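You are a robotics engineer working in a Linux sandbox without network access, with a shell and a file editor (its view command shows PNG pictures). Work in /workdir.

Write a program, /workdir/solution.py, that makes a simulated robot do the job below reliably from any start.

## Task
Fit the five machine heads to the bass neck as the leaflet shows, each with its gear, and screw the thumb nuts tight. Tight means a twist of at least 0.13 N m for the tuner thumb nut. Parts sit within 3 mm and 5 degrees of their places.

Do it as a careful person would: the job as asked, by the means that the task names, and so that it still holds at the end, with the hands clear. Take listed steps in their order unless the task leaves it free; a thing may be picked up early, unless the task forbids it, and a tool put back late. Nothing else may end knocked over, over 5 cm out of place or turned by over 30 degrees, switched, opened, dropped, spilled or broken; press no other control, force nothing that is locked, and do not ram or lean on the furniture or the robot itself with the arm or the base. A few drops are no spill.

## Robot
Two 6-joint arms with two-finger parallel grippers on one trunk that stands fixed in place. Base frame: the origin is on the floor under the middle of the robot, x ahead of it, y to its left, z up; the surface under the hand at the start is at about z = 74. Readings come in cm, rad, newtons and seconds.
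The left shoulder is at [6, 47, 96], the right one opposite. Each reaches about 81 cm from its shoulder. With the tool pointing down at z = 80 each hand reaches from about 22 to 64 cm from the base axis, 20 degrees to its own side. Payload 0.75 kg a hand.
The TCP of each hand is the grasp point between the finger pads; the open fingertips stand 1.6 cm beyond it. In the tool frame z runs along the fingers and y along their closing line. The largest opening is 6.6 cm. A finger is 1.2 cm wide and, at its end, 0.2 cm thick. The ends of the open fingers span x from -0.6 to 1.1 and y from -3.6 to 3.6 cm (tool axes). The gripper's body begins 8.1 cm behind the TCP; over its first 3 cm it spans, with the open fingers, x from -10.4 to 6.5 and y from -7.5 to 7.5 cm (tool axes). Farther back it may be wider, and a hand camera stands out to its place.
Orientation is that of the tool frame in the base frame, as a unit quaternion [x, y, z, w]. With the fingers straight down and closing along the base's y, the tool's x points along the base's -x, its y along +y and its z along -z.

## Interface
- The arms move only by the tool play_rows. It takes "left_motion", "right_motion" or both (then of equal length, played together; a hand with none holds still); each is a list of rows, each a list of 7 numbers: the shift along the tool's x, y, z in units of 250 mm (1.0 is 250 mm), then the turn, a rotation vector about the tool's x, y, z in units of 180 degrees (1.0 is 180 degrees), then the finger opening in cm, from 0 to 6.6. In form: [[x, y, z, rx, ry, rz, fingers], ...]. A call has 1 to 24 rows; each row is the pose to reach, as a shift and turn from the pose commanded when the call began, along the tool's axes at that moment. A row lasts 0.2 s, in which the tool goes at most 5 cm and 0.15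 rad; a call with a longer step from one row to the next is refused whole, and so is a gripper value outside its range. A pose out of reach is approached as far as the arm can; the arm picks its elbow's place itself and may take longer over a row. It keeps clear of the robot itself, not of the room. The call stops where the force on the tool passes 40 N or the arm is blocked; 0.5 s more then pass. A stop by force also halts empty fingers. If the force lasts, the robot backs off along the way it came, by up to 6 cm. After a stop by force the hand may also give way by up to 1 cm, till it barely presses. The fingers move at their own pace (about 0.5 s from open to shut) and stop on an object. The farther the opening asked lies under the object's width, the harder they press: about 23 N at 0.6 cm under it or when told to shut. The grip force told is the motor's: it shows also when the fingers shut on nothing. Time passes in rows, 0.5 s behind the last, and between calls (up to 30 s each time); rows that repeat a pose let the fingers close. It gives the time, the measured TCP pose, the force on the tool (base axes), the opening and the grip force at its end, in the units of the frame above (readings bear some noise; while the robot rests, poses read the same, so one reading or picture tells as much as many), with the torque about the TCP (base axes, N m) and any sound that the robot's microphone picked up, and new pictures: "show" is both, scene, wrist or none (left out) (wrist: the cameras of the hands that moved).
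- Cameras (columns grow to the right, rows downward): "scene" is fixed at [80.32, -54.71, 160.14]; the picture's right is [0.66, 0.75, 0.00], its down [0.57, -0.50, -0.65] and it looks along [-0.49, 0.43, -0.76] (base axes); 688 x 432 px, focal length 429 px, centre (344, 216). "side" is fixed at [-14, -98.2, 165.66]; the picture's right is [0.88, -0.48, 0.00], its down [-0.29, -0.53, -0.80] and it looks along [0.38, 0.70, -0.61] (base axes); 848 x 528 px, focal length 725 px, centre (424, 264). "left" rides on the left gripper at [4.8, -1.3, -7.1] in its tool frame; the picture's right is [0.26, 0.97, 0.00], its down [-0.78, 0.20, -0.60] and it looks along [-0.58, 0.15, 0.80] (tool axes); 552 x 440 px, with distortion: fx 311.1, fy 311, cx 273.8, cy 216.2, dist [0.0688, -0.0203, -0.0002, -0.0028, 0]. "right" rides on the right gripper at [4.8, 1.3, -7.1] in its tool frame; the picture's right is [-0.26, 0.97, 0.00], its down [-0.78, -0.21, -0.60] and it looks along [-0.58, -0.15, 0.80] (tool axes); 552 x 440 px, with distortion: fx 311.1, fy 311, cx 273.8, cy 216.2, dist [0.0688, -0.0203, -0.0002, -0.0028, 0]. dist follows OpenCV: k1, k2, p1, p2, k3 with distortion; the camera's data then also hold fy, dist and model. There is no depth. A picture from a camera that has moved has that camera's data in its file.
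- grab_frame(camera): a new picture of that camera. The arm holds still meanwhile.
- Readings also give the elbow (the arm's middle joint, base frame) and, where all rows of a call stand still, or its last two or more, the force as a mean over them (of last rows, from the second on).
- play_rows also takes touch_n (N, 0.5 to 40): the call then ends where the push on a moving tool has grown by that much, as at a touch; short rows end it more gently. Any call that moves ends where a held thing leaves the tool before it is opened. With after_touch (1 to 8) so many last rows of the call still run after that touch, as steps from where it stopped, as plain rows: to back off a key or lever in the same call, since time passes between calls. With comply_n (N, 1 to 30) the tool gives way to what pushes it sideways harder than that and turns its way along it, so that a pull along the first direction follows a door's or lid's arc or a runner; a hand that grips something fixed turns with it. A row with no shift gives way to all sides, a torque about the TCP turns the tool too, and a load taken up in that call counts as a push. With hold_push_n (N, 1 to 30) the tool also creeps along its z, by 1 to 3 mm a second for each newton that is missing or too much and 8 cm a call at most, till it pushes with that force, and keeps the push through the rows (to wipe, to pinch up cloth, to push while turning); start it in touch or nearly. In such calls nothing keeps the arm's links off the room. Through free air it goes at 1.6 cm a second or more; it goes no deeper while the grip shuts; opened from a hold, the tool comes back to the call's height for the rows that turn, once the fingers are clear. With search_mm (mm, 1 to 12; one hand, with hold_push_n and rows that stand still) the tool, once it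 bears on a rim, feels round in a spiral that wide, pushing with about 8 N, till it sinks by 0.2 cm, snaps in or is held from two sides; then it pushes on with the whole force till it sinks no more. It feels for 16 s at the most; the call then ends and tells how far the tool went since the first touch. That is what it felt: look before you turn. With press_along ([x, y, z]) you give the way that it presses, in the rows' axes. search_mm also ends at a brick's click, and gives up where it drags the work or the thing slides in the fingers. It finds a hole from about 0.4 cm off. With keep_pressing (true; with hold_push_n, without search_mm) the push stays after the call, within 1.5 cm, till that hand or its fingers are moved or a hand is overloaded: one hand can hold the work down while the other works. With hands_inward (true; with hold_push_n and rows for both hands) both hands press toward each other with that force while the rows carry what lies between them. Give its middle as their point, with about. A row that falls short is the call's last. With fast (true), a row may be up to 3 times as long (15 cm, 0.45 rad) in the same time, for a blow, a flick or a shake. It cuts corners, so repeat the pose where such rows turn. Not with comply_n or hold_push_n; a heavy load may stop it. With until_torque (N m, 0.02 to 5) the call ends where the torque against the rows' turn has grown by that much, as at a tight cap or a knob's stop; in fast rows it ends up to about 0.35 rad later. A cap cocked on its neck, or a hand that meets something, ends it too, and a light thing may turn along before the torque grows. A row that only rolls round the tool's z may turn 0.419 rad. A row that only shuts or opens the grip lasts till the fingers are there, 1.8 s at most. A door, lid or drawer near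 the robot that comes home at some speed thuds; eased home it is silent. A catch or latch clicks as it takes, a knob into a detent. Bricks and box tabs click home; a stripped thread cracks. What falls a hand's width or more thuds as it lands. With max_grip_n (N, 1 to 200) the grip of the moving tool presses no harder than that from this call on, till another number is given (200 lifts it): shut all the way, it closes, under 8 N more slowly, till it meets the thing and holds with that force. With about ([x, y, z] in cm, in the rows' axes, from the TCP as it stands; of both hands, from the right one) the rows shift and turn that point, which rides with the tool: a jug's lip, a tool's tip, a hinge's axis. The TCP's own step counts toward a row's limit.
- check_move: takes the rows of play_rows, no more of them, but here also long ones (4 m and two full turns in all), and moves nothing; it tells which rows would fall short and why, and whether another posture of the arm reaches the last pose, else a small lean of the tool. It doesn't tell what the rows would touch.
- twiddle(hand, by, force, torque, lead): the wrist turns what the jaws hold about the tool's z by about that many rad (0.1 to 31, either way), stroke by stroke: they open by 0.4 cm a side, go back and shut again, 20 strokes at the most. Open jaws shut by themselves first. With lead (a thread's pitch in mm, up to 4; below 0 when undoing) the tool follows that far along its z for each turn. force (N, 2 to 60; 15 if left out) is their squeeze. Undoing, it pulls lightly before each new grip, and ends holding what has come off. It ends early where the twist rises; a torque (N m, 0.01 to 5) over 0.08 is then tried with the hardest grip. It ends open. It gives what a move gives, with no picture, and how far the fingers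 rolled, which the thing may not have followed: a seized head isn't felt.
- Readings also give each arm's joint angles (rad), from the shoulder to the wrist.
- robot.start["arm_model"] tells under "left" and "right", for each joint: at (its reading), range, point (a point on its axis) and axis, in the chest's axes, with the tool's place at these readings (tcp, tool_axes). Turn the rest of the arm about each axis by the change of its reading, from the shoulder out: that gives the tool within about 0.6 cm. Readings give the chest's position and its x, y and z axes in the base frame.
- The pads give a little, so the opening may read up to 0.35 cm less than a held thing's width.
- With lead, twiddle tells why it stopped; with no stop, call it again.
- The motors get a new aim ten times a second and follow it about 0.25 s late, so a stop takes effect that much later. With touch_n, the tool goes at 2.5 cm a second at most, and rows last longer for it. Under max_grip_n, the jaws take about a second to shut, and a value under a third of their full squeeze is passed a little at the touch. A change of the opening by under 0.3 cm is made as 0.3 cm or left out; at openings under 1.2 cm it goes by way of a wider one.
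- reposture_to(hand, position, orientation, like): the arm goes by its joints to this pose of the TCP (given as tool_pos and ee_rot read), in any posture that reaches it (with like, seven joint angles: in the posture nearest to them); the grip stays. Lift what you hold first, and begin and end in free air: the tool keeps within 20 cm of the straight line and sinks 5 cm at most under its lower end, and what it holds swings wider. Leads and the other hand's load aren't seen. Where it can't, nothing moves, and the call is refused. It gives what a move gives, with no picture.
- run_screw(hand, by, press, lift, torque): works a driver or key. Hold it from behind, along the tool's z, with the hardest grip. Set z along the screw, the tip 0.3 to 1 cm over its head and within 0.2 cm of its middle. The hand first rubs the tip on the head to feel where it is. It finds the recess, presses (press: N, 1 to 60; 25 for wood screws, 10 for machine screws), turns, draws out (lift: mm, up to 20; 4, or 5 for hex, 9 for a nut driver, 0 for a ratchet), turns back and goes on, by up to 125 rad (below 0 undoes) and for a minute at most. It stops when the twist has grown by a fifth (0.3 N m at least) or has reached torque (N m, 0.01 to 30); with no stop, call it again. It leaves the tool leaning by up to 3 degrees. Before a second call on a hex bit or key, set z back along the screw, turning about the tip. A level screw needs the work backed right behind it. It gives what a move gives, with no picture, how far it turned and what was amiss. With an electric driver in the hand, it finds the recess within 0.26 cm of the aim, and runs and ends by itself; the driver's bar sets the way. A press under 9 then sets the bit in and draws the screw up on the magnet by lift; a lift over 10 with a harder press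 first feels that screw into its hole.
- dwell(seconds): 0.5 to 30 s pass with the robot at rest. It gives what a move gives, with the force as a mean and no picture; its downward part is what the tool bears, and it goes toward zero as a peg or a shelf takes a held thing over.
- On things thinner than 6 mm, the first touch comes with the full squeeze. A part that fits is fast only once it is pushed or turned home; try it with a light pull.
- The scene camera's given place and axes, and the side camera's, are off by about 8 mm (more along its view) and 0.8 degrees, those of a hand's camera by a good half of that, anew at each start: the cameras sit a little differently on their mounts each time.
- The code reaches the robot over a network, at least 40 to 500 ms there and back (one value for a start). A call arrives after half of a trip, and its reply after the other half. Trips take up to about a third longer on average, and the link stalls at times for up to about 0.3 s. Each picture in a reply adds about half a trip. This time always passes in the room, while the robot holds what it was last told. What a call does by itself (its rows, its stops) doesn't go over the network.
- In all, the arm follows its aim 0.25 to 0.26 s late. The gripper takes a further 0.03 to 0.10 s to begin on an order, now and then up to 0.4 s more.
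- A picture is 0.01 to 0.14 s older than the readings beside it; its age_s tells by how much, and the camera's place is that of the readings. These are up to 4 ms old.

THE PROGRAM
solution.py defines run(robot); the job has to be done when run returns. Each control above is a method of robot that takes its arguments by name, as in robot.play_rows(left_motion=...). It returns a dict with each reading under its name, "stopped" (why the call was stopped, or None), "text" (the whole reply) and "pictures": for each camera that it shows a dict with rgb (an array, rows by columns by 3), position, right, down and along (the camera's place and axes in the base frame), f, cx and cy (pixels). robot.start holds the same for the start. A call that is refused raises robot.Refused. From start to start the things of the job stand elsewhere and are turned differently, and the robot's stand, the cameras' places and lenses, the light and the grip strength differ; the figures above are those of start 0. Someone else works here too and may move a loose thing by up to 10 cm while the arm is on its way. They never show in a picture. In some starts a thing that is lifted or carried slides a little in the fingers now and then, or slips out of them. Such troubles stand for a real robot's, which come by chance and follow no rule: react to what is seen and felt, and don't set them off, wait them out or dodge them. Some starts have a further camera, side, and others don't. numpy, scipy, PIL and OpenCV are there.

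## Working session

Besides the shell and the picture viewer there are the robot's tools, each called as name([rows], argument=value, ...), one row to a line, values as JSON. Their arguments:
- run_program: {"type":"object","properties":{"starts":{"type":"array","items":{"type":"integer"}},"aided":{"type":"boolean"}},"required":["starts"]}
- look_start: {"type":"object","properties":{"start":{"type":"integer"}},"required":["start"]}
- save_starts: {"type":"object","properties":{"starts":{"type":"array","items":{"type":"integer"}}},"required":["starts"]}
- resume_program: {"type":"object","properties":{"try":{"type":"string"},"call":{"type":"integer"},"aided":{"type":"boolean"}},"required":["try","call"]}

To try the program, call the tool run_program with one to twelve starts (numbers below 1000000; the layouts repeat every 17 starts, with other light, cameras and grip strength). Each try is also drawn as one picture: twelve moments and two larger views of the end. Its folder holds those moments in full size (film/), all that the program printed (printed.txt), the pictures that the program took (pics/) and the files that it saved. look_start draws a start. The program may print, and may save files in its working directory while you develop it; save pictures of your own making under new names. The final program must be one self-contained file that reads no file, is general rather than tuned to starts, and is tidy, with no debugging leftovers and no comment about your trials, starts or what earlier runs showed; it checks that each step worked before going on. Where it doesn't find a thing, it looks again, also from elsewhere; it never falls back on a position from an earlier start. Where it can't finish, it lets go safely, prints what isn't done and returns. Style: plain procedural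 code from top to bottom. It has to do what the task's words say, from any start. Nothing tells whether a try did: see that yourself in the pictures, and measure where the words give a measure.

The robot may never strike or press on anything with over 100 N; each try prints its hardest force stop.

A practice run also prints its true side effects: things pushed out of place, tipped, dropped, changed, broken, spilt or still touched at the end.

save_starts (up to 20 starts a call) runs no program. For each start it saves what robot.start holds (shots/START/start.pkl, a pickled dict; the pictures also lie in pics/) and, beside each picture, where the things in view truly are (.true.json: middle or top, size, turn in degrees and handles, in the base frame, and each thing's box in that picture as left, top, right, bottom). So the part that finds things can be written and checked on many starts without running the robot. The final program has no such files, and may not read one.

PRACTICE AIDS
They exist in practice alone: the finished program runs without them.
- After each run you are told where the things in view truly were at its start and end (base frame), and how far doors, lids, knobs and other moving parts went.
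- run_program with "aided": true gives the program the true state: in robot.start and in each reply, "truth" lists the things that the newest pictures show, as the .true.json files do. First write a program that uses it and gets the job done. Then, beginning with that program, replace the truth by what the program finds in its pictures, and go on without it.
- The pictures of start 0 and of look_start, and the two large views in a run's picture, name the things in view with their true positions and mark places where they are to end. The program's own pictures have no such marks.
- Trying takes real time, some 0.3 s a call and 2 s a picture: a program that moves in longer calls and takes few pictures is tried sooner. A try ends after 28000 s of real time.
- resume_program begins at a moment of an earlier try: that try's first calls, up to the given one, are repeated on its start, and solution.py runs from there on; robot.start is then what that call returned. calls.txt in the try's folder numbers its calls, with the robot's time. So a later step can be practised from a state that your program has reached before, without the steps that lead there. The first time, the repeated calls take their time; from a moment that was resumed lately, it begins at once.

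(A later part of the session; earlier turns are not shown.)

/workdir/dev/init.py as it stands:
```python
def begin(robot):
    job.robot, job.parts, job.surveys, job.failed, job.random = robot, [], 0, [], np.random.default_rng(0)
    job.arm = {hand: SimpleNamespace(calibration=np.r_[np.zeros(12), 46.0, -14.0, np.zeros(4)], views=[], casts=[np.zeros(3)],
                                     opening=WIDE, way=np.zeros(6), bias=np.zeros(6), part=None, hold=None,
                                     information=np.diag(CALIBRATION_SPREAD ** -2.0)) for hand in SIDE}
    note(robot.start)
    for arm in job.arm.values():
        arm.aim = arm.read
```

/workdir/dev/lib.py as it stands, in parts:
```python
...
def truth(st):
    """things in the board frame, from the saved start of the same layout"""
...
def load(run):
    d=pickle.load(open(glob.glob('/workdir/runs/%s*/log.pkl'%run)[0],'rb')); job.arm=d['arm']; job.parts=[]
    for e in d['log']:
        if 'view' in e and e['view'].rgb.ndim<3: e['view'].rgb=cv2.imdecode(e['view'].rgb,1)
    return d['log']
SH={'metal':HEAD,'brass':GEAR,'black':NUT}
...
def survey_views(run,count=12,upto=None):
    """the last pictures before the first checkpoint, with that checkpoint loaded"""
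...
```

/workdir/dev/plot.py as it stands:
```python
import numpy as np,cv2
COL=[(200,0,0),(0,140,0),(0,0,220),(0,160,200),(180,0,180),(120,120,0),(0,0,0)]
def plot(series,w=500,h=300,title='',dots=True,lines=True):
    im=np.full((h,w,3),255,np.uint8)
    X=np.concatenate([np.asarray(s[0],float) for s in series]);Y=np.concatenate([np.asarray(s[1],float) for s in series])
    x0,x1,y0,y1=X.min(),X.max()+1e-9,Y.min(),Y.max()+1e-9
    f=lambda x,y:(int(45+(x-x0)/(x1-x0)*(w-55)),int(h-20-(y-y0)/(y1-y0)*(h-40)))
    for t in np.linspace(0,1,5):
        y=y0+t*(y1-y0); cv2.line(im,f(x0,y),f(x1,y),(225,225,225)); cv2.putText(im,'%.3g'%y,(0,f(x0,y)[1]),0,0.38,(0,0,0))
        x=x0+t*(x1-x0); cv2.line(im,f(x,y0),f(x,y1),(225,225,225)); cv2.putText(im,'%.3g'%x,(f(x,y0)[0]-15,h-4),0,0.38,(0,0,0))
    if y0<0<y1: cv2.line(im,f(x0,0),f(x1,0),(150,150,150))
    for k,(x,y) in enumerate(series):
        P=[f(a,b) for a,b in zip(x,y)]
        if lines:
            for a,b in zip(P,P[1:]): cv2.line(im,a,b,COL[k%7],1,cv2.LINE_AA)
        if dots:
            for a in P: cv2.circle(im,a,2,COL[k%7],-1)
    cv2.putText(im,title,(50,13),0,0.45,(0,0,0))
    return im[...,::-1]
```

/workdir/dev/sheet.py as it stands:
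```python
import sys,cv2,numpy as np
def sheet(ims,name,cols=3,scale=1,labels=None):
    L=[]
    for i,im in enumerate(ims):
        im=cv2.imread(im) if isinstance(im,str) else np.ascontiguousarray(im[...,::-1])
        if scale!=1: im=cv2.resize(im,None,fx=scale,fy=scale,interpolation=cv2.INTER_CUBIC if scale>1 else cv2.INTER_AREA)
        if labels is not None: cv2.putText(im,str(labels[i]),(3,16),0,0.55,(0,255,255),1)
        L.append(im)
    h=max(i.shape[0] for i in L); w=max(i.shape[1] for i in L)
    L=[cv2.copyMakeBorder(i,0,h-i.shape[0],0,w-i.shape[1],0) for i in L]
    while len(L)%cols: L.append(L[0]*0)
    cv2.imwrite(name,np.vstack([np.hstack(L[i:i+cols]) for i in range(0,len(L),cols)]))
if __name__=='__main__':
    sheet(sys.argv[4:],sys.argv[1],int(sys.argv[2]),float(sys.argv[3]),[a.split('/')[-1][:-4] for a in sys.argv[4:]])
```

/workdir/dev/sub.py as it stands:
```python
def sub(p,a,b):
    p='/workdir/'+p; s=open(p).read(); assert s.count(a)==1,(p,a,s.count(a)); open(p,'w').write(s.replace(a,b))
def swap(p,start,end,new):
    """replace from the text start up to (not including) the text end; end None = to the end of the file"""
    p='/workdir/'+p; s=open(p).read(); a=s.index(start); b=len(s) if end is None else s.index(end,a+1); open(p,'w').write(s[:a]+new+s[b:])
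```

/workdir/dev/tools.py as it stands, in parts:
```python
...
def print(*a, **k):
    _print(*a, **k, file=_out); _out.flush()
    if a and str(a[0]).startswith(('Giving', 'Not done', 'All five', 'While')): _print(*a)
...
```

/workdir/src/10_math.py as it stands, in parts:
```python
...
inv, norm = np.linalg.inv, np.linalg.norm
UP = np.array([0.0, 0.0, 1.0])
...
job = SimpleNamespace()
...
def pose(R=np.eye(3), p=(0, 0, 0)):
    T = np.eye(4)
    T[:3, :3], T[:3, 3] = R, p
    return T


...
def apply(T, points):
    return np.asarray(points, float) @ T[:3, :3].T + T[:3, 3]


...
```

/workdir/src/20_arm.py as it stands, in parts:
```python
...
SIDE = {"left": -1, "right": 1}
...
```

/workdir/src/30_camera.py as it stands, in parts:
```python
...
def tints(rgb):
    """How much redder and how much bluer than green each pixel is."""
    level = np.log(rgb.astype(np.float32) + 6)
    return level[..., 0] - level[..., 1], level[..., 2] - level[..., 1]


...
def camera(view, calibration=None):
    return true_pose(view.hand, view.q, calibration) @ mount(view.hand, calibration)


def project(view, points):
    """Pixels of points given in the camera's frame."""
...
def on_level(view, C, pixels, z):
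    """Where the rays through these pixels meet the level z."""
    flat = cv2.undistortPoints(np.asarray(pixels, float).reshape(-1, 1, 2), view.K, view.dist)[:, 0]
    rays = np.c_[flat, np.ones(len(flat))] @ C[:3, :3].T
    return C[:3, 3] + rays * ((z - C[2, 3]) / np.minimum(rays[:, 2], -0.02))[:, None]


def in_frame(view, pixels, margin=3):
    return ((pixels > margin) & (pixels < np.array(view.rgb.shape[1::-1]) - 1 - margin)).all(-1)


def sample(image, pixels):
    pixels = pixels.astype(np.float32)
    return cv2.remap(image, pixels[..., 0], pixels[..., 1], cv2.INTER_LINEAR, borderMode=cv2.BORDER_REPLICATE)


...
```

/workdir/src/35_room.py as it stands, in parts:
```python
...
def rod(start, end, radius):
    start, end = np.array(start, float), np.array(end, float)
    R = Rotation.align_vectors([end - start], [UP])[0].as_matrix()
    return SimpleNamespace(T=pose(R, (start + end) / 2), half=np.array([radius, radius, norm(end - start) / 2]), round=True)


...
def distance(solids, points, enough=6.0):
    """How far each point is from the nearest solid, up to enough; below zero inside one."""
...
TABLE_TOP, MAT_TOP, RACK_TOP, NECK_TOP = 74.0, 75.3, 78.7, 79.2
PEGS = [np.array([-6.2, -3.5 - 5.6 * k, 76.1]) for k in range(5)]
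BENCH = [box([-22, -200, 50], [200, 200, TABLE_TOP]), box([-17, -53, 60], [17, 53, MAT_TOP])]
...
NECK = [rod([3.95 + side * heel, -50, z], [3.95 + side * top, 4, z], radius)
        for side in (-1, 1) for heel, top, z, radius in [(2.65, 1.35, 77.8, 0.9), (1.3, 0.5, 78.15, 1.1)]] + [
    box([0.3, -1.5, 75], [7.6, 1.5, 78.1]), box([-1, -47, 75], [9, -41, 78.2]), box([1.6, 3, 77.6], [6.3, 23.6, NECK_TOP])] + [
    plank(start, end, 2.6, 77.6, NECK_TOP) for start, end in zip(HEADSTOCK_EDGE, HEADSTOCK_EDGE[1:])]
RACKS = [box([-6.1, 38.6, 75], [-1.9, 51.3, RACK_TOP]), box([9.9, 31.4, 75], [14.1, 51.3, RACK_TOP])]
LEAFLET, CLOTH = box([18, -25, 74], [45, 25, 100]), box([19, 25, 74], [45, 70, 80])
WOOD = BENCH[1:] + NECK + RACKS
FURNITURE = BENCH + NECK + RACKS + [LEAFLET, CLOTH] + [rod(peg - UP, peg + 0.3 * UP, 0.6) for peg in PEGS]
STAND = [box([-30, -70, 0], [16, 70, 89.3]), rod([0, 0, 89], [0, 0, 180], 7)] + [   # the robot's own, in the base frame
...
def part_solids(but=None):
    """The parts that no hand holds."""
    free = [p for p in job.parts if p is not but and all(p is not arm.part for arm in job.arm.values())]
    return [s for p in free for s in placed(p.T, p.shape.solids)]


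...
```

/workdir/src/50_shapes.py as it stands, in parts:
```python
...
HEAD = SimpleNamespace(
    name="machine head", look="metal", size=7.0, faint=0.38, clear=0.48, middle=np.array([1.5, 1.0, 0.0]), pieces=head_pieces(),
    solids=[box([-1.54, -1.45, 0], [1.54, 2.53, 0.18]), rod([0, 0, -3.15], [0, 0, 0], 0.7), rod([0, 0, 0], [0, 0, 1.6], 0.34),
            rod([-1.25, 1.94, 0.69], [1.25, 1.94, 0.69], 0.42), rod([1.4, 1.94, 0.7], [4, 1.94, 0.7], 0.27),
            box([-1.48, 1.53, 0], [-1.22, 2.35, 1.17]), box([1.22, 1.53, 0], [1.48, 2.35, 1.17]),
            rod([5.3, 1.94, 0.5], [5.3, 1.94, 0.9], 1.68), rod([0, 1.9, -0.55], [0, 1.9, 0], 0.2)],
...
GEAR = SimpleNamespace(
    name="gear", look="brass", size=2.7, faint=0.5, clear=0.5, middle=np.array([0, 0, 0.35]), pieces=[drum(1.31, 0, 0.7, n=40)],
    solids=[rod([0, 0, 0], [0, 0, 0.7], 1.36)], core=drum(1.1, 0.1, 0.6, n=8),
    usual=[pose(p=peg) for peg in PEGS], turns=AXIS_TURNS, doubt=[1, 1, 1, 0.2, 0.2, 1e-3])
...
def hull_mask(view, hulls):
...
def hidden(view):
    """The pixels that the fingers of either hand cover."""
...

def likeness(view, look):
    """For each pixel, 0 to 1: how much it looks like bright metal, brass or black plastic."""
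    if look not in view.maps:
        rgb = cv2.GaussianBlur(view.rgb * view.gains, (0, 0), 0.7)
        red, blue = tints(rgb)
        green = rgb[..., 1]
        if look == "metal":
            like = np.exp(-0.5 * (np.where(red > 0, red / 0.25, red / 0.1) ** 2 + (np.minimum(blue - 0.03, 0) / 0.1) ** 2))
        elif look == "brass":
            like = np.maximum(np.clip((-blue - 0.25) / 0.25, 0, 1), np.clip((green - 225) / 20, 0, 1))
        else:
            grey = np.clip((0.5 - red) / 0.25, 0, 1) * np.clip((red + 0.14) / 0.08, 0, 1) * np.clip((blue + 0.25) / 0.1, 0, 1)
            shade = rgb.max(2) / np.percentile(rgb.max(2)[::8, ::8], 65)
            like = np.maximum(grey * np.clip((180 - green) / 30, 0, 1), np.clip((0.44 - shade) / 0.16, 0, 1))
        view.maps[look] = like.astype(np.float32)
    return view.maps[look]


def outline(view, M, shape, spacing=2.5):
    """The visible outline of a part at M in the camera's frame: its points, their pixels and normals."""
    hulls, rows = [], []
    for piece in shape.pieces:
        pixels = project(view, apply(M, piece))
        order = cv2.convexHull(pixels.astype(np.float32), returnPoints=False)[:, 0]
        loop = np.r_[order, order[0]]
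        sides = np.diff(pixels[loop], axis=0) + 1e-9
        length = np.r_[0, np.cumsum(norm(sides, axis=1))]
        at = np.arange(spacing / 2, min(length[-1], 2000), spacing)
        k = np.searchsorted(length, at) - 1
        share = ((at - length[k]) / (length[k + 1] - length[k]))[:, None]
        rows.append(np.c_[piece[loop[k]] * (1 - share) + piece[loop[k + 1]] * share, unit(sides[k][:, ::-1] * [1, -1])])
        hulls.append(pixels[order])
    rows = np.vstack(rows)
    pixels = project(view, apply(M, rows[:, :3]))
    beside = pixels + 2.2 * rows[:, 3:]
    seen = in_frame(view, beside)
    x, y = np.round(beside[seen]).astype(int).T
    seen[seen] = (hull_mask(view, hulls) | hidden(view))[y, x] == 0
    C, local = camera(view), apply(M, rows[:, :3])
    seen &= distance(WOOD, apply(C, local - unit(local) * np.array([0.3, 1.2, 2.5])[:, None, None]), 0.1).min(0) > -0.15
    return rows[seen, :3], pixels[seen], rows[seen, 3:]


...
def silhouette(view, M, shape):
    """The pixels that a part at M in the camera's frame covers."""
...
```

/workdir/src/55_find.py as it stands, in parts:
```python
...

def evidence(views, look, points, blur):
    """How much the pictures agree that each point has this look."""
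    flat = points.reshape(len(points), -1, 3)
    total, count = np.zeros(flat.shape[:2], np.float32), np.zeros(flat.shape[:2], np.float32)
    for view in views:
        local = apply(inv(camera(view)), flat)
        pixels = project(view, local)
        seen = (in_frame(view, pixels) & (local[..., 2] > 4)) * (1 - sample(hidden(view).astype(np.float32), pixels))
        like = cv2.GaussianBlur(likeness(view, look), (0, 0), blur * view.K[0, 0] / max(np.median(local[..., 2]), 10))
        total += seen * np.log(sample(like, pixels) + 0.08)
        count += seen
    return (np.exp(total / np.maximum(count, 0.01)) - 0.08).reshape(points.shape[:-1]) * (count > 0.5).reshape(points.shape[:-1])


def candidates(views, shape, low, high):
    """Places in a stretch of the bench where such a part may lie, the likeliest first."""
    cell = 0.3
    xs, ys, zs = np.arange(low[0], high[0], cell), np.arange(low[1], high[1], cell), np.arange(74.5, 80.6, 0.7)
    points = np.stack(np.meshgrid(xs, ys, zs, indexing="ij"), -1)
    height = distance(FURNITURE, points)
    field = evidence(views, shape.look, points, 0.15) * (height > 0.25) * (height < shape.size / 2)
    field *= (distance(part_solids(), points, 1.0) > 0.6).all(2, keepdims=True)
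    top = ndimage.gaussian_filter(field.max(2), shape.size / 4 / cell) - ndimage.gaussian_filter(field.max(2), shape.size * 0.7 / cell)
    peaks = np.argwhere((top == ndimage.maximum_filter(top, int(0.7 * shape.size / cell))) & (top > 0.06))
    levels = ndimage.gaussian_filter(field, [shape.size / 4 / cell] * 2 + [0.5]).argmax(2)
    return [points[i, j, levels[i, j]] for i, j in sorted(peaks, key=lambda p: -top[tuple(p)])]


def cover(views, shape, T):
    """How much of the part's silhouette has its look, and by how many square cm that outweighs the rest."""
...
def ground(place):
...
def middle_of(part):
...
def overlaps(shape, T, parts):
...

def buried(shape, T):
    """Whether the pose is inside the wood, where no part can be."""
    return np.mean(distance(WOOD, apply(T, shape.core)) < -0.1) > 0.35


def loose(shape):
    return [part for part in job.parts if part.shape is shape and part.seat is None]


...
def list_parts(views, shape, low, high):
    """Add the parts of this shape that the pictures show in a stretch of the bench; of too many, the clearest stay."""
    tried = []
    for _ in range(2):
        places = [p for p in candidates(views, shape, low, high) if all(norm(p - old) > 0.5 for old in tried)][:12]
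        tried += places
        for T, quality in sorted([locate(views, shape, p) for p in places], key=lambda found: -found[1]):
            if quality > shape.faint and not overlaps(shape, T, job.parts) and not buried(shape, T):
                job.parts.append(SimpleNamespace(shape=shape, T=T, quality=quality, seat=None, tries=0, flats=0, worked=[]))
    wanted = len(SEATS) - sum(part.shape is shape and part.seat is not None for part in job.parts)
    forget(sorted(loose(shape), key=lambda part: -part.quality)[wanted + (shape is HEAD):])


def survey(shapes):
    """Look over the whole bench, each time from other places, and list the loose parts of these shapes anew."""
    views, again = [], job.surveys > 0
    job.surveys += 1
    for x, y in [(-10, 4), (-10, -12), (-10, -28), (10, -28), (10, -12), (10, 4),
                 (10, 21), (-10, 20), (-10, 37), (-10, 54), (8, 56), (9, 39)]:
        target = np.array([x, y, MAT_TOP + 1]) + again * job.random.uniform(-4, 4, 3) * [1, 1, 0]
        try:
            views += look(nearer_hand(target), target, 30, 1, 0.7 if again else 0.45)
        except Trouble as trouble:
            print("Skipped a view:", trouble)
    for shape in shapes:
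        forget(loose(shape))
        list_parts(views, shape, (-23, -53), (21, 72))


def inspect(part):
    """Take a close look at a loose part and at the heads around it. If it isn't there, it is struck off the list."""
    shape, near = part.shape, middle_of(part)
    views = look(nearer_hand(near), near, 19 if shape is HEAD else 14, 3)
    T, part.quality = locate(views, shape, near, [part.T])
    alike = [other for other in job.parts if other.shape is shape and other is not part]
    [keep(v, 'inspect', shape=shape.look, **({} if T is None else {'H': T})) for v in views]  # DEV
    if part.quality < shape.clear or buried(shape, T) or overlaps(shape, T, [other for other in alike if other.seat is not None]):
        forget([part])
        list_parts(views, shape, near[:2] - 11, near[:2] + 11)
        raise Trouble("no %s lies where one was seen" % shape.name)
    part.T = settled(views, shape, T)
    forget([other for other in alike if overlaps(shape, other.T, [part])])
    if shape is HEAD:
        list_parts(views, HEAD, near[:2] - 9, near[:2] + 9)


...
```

View /workdir/v/a.png

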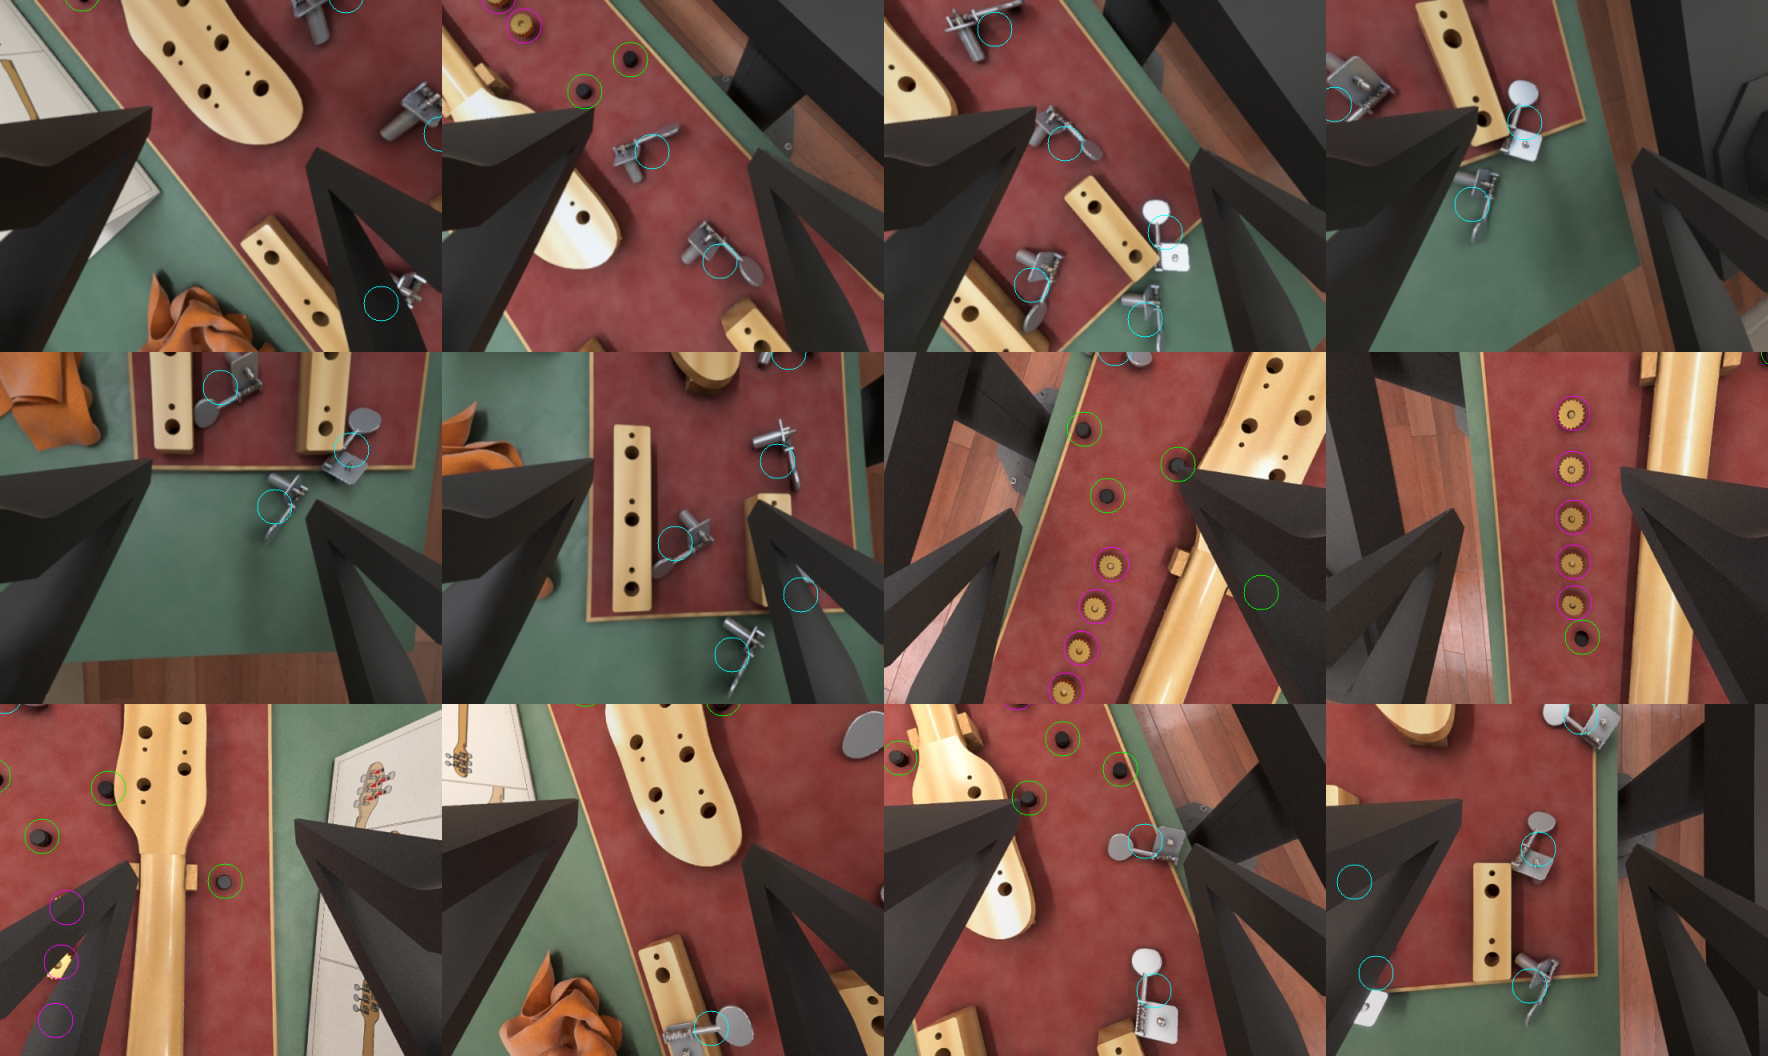

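```bash
cd /workdir; cp -r src old/src5; cat > dev/t_survey.py <<'E'
exec(open('/workdir/dev/lib.py').read())
shapes=[SH[k] for k in sys.argv[1].split(',')]
for run in sys.argv[2:]:
    st=int(run.split('start')[1])
    V=survey_views(run); t,B=truth(st); job.parts=[]; t0=time.time(); s=''
    for sh in shapes:
        list_parts(V,sh,(-23,-53),(21,72))
        P=loose(sh); r=3.0 if sh is HEAD else 0.8
        for p,_,_ in t[sh.look]:
            near=[x for x in P if norm(middle_of(x)-p)<r]
            s+=' %.2f'%near[0].quality if near else ' MISS%s'%p.round(0)[:2]
        for x in P:
            if all(norm(middle_of(x)-p)>=r for p,_,_ in t[sh.look]): s+=' FALSE%s%.2f'%(middle_of(x).round(0),x.quality)
        s+=' |'
    print(st,s,'%.0fs'%(time.time()-t0),flush=True)
E
R=$(ls runs | grep ^042_); A=$(echo $R | cut -d' ' -f1-6); B=$(echo $R | cut -d' ' -f7-); export OMP_NUM_THREADS=1 OPENBLAS_NUM_THREADS=1; (python3 dev/t_survey.py metal,brass,black $A > /tmp/a.txt 2>&1 &  python3 dev/t_survey.py metal,brass,black $B > /tmp/b.txt 2>&1; wait); cat /tmp/a.txt /tmp/b.txt
```

```text
0  MISS[ 0. 57.] 0.57 0.68 0.76 0.64 | 0.90 0.93 0.88 0.90 0.92 | 0.78 0.88 0.77 0.68 0.61 | 63s
1  MISS[ 6. 52.] MISS[ 0. 42.] 0.68 0.74 0.65 FALSE[19. 18. 79.]0.41 | 0.86 0.89 0.89 0.87 0.95 | 0.73 0.86 0.66 0.71 0.78 | 67s
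10  0.54 0.68 0.84 0.55 0.71 | 0.83 0.83 0.76 0.83 0.83 | 0.84 0.77 0.84 MISS[11.  1.] 0.81 FALSE[19. 36. 79.]0.58 | 51s
14  0.75 0.83 0.78 0.84 0.87 | 0.86 0.85 0.85 0.82 0.81 | 0.83 MISS[-18.  -2.] 0.80 0.74 MISS[-16. -27.] FALSE[-18.  -2.  76.]0.82 FALSE[-17.  46.  72.]0.63 | 59s
15  0.67 0.64 0.76 0.56 0.80 FALSE[  5. -33.  76.]0.44 | 0.89 0.87 0.85 0.89 0.86 | 0.75 0.81 0.83 0.79 0.87 | 64s
2  0.58 0.78 0.71 0.69 0.72 | 0.93 0.97 0.93 0.94 0.95 | 0.72 0.87 0.84 0.77 0.73 | 55s
3  0.76 0.63 0.70 0.55 0.77 | 0.95 0.95 0.95 0.95 0.96 | 0.79 0.84 0.80 0.80 0.87 | 70s
5  0.75 0.73 0.82 0.59 0.67 | 0.83 0.84 0.92 0.90 0.88 | 0.80 0.82 0.86 0.79 0.85 | 54s
6  0.66 0.55 0.69 0.82 0.72 FALSE[ 7. 21. 77.]0.39 | 0.77 MISS[-6. -9.] MISS[ -6. -15.] 0.69 0.90 FALSE[  7. -48.  79.]0.62 FALSE[ 2. 24. 77.]0.54 | 0.82 0.89 0.74 0.90 MISS[-12. -31.] FALSE[-21.   3.  74.]0.79 | 72s
7  0.65 MISS[ 9. 41.] 0.63 0.73 0.62 | 0.89 0.90 0.87 0.90 0.92 | MISS[-4.  3.] 0.79 0.65 0.86 MISS[ -5. -34.] FALSE[-19.  37.  71.]0.66 | 67s
8  0.86 0.85 0.88 0.68 0.88 FALSE[-21.   4.  78.]0.44 | 0.95 0.92 0.90 0.90 0.93 | MISS[-3. 10.] 0.76 0.76 MISS[-15.  11.] 0.78 FALSE[-21.  -2.  74.]0.65 FALSE[15. 42. 76.]0.59 | 65s
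9  0.60 0.78 0.76 0.53 0.67 | 0.83 0.81 0.75 0.81 0.86 | 0.83 MISS[-5.  2.] MISS[-7. 10.] 0.64 MISS[-10. -32.] FALSE[-21.  36.  75.]0.60 FALSE[-20.  41.  75.]0.57 FALSE[20. 36. 78.]0.70 | 71s
```

```bash
cd /workdir; cat > dev/t_colours.py <<'E'
exec(open('/workdir/dev/lib.py').read())
rng=np.random.default_rng(0); D={}
def add(k,st,v,mask):
    rgb=cv2.GaussianBlur(v.rgb*v.gains,(0,0),0.7); r,b=tints(rgb); y,x=np.nonzero(mask)
    if len(y)<5: return
    i=rng.integers(0,len(y),min(len(y),150)); y,x=y[i],x[i]
    ref=np.percentile(rgb.max(2)[::8,::8],65)
    D.setdefault(k,[]).append(np.c_[np.full(len(y),st),r[y,x],b[y,x],rgb[y,x,1],rgb.max(2)[y,x]/ref,v.rgb[y,x].max(1),v.rgb[y,x].min(1)])
er=lambda m,n=3:cv2.erode(m,np.ones((n,n),np.uint8))
def poly(v,P): return hull_mask(v,[cv2.convexHull(project(v,apply(inv(camera(v)),P)).astype(np.float32))[:,0]])
for run in sorted(glob.glob('/workdir/runs/042_*')):
    st=int(run.split('start')[1]); L=load(run.split('/')[-1]+'/../'+run.split('/')[-1]) if 0 else None
    d=pickle.load(open(run+'/log.pkl','rb')); job.arm=d['arm']; job.parts=[]; t,B=truth(st)
    w=[]
    for e in d['log']:
        if e['tag']!='inspect' or 'H' not in e: continue
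        v=e['view']; v.rgb=cv2.imdecode(v.rgb,1); sh=SH[e['shape']]; H=e['H']; C=camera(v)
        w.append((v.hand,np.percentile(v.rgb[...,1],99.9)))
        mid=apply(H,sh.middle)
        if sh is GEAR:
            k=np.argmin(norm(np.array(PEGS)[:,:2]-mid[:2],axis=1))
            if norm(PEGS[k][:2]-mid[:2])>0.8: continue
            H=pose(p=PEGS[k])
        elif min(norm(p-mid) for p,_,_ in t[sh.look])>(3 if sh is HEAD else 0.5): continue
        like=cover([(v,inv(C))],sh,H)[0]
        S=silhouette(v,inv(C)@H,sh); free=hidden(v)==0
        add(sh.look+(' table' if sh is not GEAR and ground(mid)<75 else ''),st,v,(er(S,5)>0)&free)
        ring=(cv2.dilate(S,np.ones((41,41),np.uint8))>cv2.dilate(S,np.ones((11,11),np.uint8)))&free
        y,x=np.nonzero(ring); P=on_level(v,C,np.c_[x,y],MAT_TOP); P2=on_level(v,C,np.c_[x,y],78.5)
        ok=(distance(NECK+RACKS,np.c_[P[:,:2],np.full(len(P),78.)])>1)&(distance(NECK+RACKS,P2)>1)
        dm=distance(BENCH[1:],np.c_[P[:,:2],np.full(len(P),70.)])
        for name,sel in (('mat',ok&(dm<-1.2)),('table',ok&(dm>2)&(P[:,0]>-19)&(P[:,0]<17)&(P[:,1]<66)),('wood',distance(NECK+RACKS,P2-0.2*UP)<-0.35)):
            m=np.zeros_like(S); m[y[sel],x[sel]]=1; add(name,st,v,m)
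    print(st,[ (h,np.round(np.percentile([x[1] for x in w if x[0]==h],[10,50,90,100])).tolist(),np.exp(-np.median(job.arm[h].casts,0)).round(2).tolist()) for h in SIDE if any(x[0]==h for x in w)])
pickle.dump({k:np.vstack(v) for k,v in D.items()},open('/tmp/colours.pkl','wb'))
E
python3 dev/t_colours.py; rm -f v/a.png; python3 - <<'E'
import pickle,numpy as np,cv2
D=pickle.load(open('/tmp/colours.pkl','rb'))
cols={'metal':(255,255,255),'metal table':(255,255,0),'brass':(0,220,255),'black':(255,0,255),'black table':(255,120,120),'mat':(0,0,255),'table':(0,255,0),'wood':(60,120,180)}
ims=[]
for keys in (['mat','table','wood','metal','metal table'],['mat','table','wood','black','black table'],['mat','table','wood','metal','brass']):
  row=[]
  for xi,yi,xr,yr in ((1,2,(-0.7,1.1),(-1.5,0.5)),(1,3 if 'black' not in keys else 4,(-0.7,1.1),(0,280) if 'black' not in keys else (0,1.6))):
    im=np.zeros((420,600,3),np.uint8)
    X=lambda x:((x-xr[0])/(xr[1]-xr[0])*600).astype(int); Y=lambda y:(420-(y-yr[0])/(yr[1]-yr[0])*420).astype(int)
    for g in np.arange(-0.6,1.1,0.2): x=int(X(np.array(g))); im[:,x]=40; cv2.putText(im,'%.1f'%g,(x,415),0,0.35,(200,200,200))
    for g in np.linspace(*yr,9 if yi!=3 else 8): y=int(Y(np.array(g))); im[min(max(y,0),419)]=40; cv2.putText(im,'%.2f'%g,(0,y),0,0.35,(200,200,200))
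    for k in keys:
        if k not in D: continue
        d=D[k][np.random.permutation(len(D[k]))[:5000]]; x,y=X(d[:,xi]),Y(d[:,yi]); ok=(x>=0)&(x<600)&(y>=0)&(y<420); im[y[ok],x[ok]]=cols[k]
    row.append(im)
  ims.append(np.vstack(row))
cv2.imwrite('v/a.png',np.hstack(ims)); print({k:len(v) for k,v in D.items()})
E
```

```text
0 [('left', [211.0, 236.0, 246.0, 255.0], [1.02, 1.0, 0.94]), ('right', [223.0, 251.0, 255.0, 255.0], [1.01, 1.0, 0.95])]
1 [('left', [255.0, 255.0, 255.0, 255.0], [1.01, 1.0, 0.97])]
10 [('left', [224.0, 236.0, 250.0, 255.0], [1.02, 1.0, 0.97]), ('right', [229.0, 251.0, 255.0, 255.0], [1.03, 1.0, 0.97])]
14 [('left', [212.0, 250.0, 255.0, 255.0], [0.98, 1.0, 1.0]), ('right', [252.0, 255.0, 255.0, 255.0], [0.92, 1.0, 1.04])]
15 [('left', [237.0, 252.0, 255.0, 255.0], [1.0, 1.0, 1.0]), ('right', [253.0, 255.0, 255.0, 255.0], [1.0, 1.0, 0.99])]
2 [('left', [236.0, 250.0, 255.0, 255.0], [0.95, 1.0, 1.05]), ('right', [240.0, 253.0, 255.0, 255.0], [1.0, 1.0, 1.01])]
3 [('left', [218.0, 239.0, 248.0, 255.0], [1.03, 1.0, 0.92]), ('right', [201.0, 230.0, 248.0, 253.0], [1.0, 1.0, 0.94])]
5 [('left', [242.0, 255.0, 255.0, 255.0], [1.0, 1.0, 0.96]), ('right', [227.0, 253.0, 255.0, 255.0], [1.03, 1.0, 0.95])]
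6 [('left', [242.0, 255.0, 255.0, 255.0], [0.97, 1.0, 0.99]), ('right', [204.0, 222.0, 243.0, 253.0], [1.01, 1.0, 0.95])]
7 [('left', [254.0, 255.0, 255.0, 255.0], [1.03, 1.0, 0.88]), ('right', [251.0, 255.0, 255.0, 255.0], [1.03, 1.0, 0.92])]
8 [('left', [185.0, 211.0, 242.0, 248.0], [0.95, 1.0, 1.0]), ('right', [231.0, 255.0, 255.0, 255.0], [0.97, 1.0, 0.99])]
9 [('left', [236.0, 250.0, 255.0, 255.0], [1.01, 1.0, 0.98]), ('right', [235.0, 249.0, 255.0, 255.0], [1.0, 1.0, 0.97])]
{'metal': 18450, 'mat': 54429, 'wood': 10035, 'table': 7638, 'metal table': 5850, 'brass': 18900, 'black': 13800, 'black table': 2250}
```

View /workdir/v/a.png

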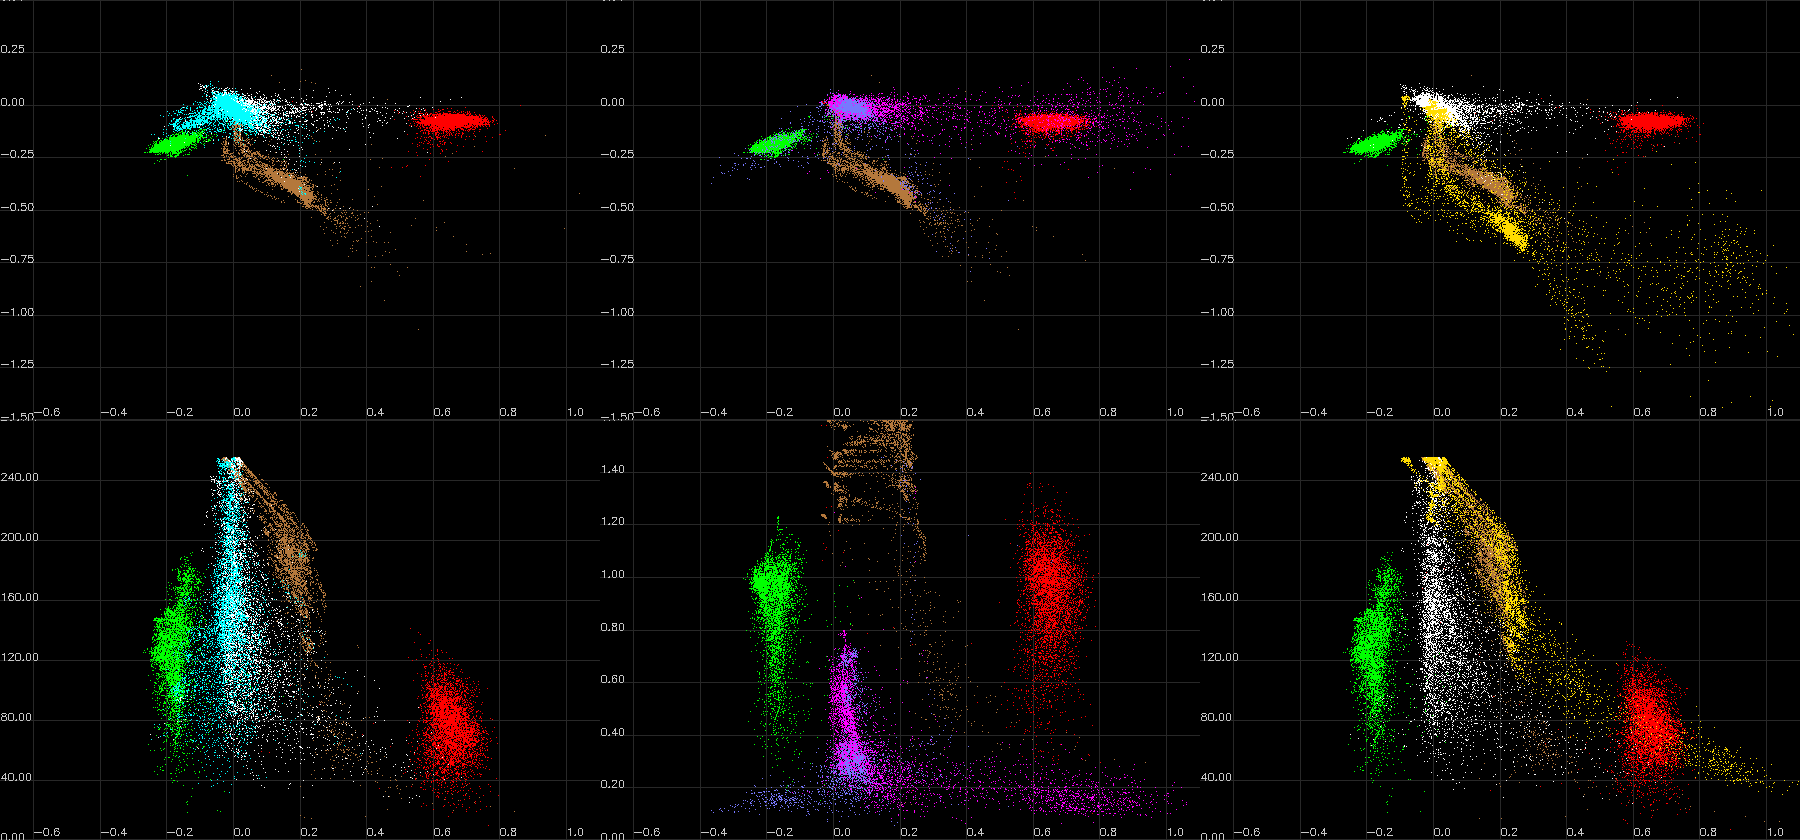

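```bash
cd /workdir; rm -f v/a.png; python3 - <<'E'
exec(open('/workdir/dev/lib.py').read())
ims=[];lab=[]
for st in (0,1,2,3,5,6,7,8,9,10,14,15):
    V=survey_views('042_start%d'%st)
    xs,ys=np.arange(-32,30,0.25),np.arange(-56,78,0.25)
    P=np.stack(np.meshgrid(xs,ys,[74.],indexing='ij'),-1)[:,:,0]
    best=np.full(P.shape[:2],1e9); im=np.zeros((*P.shape[:2],3),np.uint8)
    for v in V:
        l=apply(inv(camera(v)),P); px=project(v,l); ok=in_frame(v,px)&(l[...,2]>4)&(sample(hidden(v),px)==0)
        d=np.where(ok,norm(l,axis=-1),1e9); m=d<best; im[m]=sample(v.rgb,px)[m]; best=np.minimum(best,d)
    for x in (-22,-20): im[int((x+32)*4),::4]=(255,255,0)
    im[::4,int((70+56)*4)]=(255,255,0)
    ims.append(im[::-1,::-1]); lab.append(st)
sheet(ims,'v/a.png',3,labels=lab)
E
```

```text
(no output)
```

View /workdir/v/a.png

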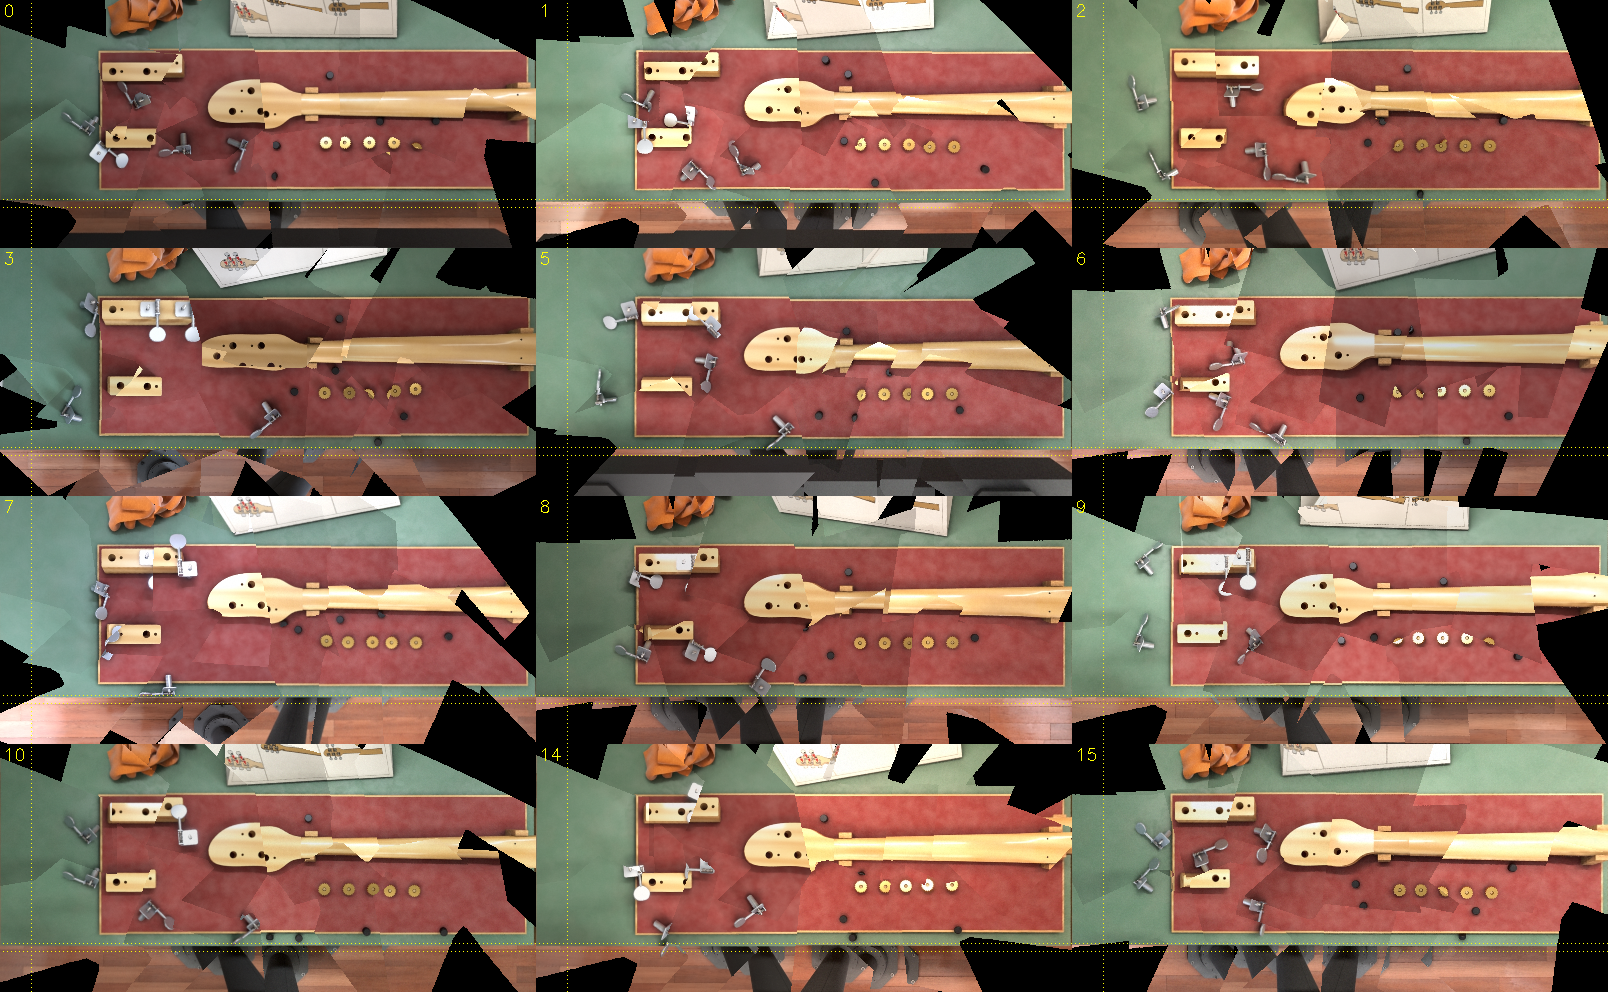

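```bash
cd /workdir; python3 - <<'E'
exec(open('/workdir/dev/sub.py').read())
swap('src/50_shapes.py','def likeness(view, look):','def outline(','''def ramp(value, none, full):
    return np.clip((value - none) / (full - none), 0, 1)


def likeness(view, look):
    """For each pixel, 0 to 1: how much it looks like metal, brass (with its glare or matt) or black plastic."""
    if look not in view.maps:
        rgb = cv2.GaussianBlur(view.rgb * view.gains, (0, 0), 0.7)
        red, blue = tints(rgb)
        green = rgb[..., 1]
        if look == "metal":
            like = ramp(red, 0.5, 0.1) * ramp(blue - 0.04 * ramp(green, 170, 220), -0.17, -0.08)
        elif look == "matt brass":
            like = ramp(blue + 0.9 * np.minimum(red, 0.4), -0.27, -0.39)
        elif look == "brass":
            like = np.maximum(likeness(view, "matt brass"), 0.7 * ramp(green, 185, 205) * ramp(red, 0.11, 0.06))
        else:
            grey = ramp(red, 0.5, 0.25) * ramp(red, -0.14, -0.06) * ramp(blue, -0.25, -0.15)
            shade = rgb.max(2) / np.percentile(rgb.max(2)[::8, ::8], 65)
            like = np.maximum(grey * ramp(green, 180, 150) * ramp(shade, 1.0, 0.8), ramp(shade, 0.44, 0.28))
        view.maps[look] = like.astype(np.float32)
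    return view.maps[look]


''')
sub('src/55_find.py','''def evidence(views''','''WOOD_CUTS = {z: (distance(WOOD, np.stack(np.meshgrid(np.arange(-10, 20, 0.2), np.arange(-55, 55, 0.2), [z]), -1)[:, :, 0]) < 0.1)
             .astype(np.float32) for z in (77.8, 78.6, 79.1)}


def behind_wood(eye, points):
    """1 for each point that the neck or a rack hides from the eye."""
    behind = np.zeros(points.shape[:2], np.float32)
    for z, cut in WOOD_CUTS.items():
        share = (z - points[..., 2:]) / np.maximum(eye[2] - points[..., 2:], 0.1)
        crossing = (points + share * (eye - points))[..., :2]
        behind = np.maximum(behind, sample(cut, (crossing + [10, 55]) / 0.2) * (share[..., 0] > 0))
    return behind


def evidence(views''')
sub('src/55_find.py',"        like = cv2.GaussianBlur(likeness(view, look), (0, 0), blur","        seen *= 1 - behind_wood(camera(view)[:3, 3], flat)\n        like = cv2.GaussianBlur(likeness(view, look), (0, 0), blur")
sub('src/55_find.py','''    cell = 0.3
''','''    cell, low, high = 0.3, np.maximum(low, SEARCHED[0]), np.minimum(high, SEARCHED[1])
''')
sub('src/55_find.py','''WOOD_CUTS =''','''SEARCHED = (-20.2, -53), (19, 72)   # the bench from its near edge to the leaflet
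WOOD_CUTS =''')
swap('src/55_find.py','def buried(','def loose(','''def plausible(part, T):
    """Whether a part can be at this pose: on the bench, resting on something, and not inside anything."""
    core, others = apply(T, part.shape.core), part_solids(part)
    gaps = distance(FURNITURE[:-7] + FURNITURE[-5:] + others, apply(T, np.vstack(part.shape.pieces)))
    return gaps.min() < 0.5 and np.mean(distance(BENCH + WOOD, core) < -0.1) < 0.35 and SEARCHED[0][0] < core[:, 0].mean() < SEARCHED[1][0]


''')
sub('src/55_find.py','''FURNITURE[:-7] + FURNITURE[-5:] + others''','''GROUND + others''')
sub('src/35_room.py','''FURNITURE = BENCH + NECK + RACKS + [LEAFLET, CLOTH] + [rod(peg - UP, peg + 0.3 * UP, 0.6) for peg in PEGS]''','''GROUND = BENCH + NECK + RACKS + [rod(peg - UP, peg + 0.3 * UP, 0.6) for peg in PEGS]
FURNITURE = GROUND + [LEAFLET, CLOTH]''')
sub('src/55_find.py','''            if quality > shape.faint and not overlaps(shape, T, job.parts) and not buried(shape, T):
                job.parts.append(SimpleNamespace(shape=shape, T=T, quality=quality, seat=None, tries=0, flats=0, worked=[]))
''','''            part = SimpleNamespace(shape=shape, T=T, quality=quality, seat=None, tries=0, flats=0, worked=[])
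            if quality > shape.faint and not overlaps(shape, T, job.parts) and plausible(part, T):
                job.parts.append(part)
''')
sub('src/55_find.py','or buried(shape, T) or','or not plausible(part, T) or')
sub('src/55_find.py','list_parts(views, shape, (-23, -53), (21, 72))','list_parts(views, shape, *SEARCHED)')
E
cat > dev/par.sh <<'E'
#!/bin/bash
# usage: par.sh script arg prefix
export OMP_NUM_THREADS=1 OPENBLAS_NUM_THREADS=1
R=($(ls /workdir/runs | grep "^$3")); n=${#R[@]}; h=$(( (n+1)/2 ))
python3 /workdir/dev/$1 $2 ${R[@]:0:$h} > /tmp/a.txt 2>&1 &
python3 /workdir/dev/$1 $2 ${R[@]:$h} > /tmp/b.txt 2>&1; wait; cat /tmp/a.txt /tmp/b.txt
E
chmod +x dev/par.sh; dev/par.sh t_survey.py metal,brass,black 042_
```

```text
0  0.83 0.78 0.84 0.85 0.82 | MISS[-6. -4.] 0.67 0.68 0.66 0.66 FALSE[-19.  38.  75.]0.53 | 0.78 0.87 0.77 0.68 MISS[  0. -31.] FALSE[  0. -30.  77.]0.57 | 82s
1  0.79 0.75 0.84 0.90 0.84 | 0.75 0.72 MISS[ -6. -15.] 0.64 0.73 FALSE[ -3. -53.  76.]0.75 | 0.73 0.82 0.61 0.76 0.77 | 66s
10  0.82 0.84 0.95 0.84 MISS[-16.  18.] FALSE[13. 41. 81.]0.44 | MISS[-6. -4.] 0.60 MISS[ -6. -15.] 0.60 0.59 FALSE[  9. -52.  76.]0.70 FALSE[-17.  51.  77.]0.62 | 0.84 0.82 0.82 0.80 0.81 | 55s
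14  0.88 0.84 0.88 0.94 0.96 | MISS[-6. -4.] MISS[-6. -9.] MISS[ -6. -15.] 0.72 0.70 FALSE[ -9. -53.  76.]0.75 FALSE[ 7.  9. 80.]0.55 | 0.84 0.83 0.81 0.73 MISS[-16. -27.] | 69s
15  0.91 0.77 0.86 0.92 0.88 | 0.64 0.64 0.62 0.63 MISS[ -6. -26.] FALSE[ 3. -7. 81.]0.62 | 0.76 0.81 0.89 0.79 0.87 | 80s
2  0.91 0.88 0.85 0.88 0.86 | 0.73 0.68 MISS[ -6. -15.] MISS[ -6. -20.] MISS[ -6. -26.] FALSE[-18. -37.  76.]0.65 FALSE[-18. -42.  75.]0.65 FALSE[-19.  -5.  74.]0.62 | 0.75 0.87 0.84 0.76 0.75 | 74s
3  0.89 0.79 0.86 0.83 0.89 | 0.73 0.72 0.73 0.73 MISS[ -6. -26.] FALSE[ 14. -53.  76.]0.75 | 0.82 0.84 0.78 0.80 0.88 | 72s
5  0.92 0.88 0.94 0.90 0.87 | MISS[-6. -4.] MISS[-6. -9.] MISS[ -6. -15.] MISS[ -6. -20.] MISS[ -6. -26.] FALSE[-11. -52.  77.]0.81 FALSE[ -3. -52.  77.]0.66 FALSE[-19.  22.  75.]0.53 FALSE[-18.  15.  75.]0.53 FALSE[-18. -37.  75.]0.63 | 0.82 0.83 0.85 0.88 0.85 | 63s
6  0.89 0.68 0.82 0.94 0.79 | 0.64 0.52 MISS[ -6. -15.] MISS[ -6. -20.] MISS[ -6. -26.] | 0.81 0.89 0.62 0.89 MISS[-12. -31.] | 50s
7  0.81 MISS[ 9. 41.] 0.72 MISS[-7. 50.] MISS[-18.  38.] | 0.61 MISS[-6. -9.] 0.57 MISS[ -6. -20.] MISS[ -6. -26.] FALSE[-19. -33.  75.]0.51 | 0.80 0.79 0.57 0.86 MISS[ -5. -34.] FALSE[-19.  36.  75.]0.62 | 78s
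8  0.93 0.85 0.92 0.87 0.94 | 0.72 MISS[-6. -9.] MISS[ -6. -15.] MISS[ -6. -20.] MISS[ -6. -26.] FALSE[ -7. -53.  77.]0.77 FALSE[-19. -27.  75.]0.55 | MISS[-3. 10.] 0.75 0.84 MISS[-15.  11.] 0.78 | 65s
9  0.90 0.78 0.83 0.86 0.82 | 0.64 0.62 0.59 0.64 0.62 | 0.84 MISS[-5.  2.] MISS[-7. 10.] MISS[  8. -15.] MISS[-10. -32.] | 85s
```

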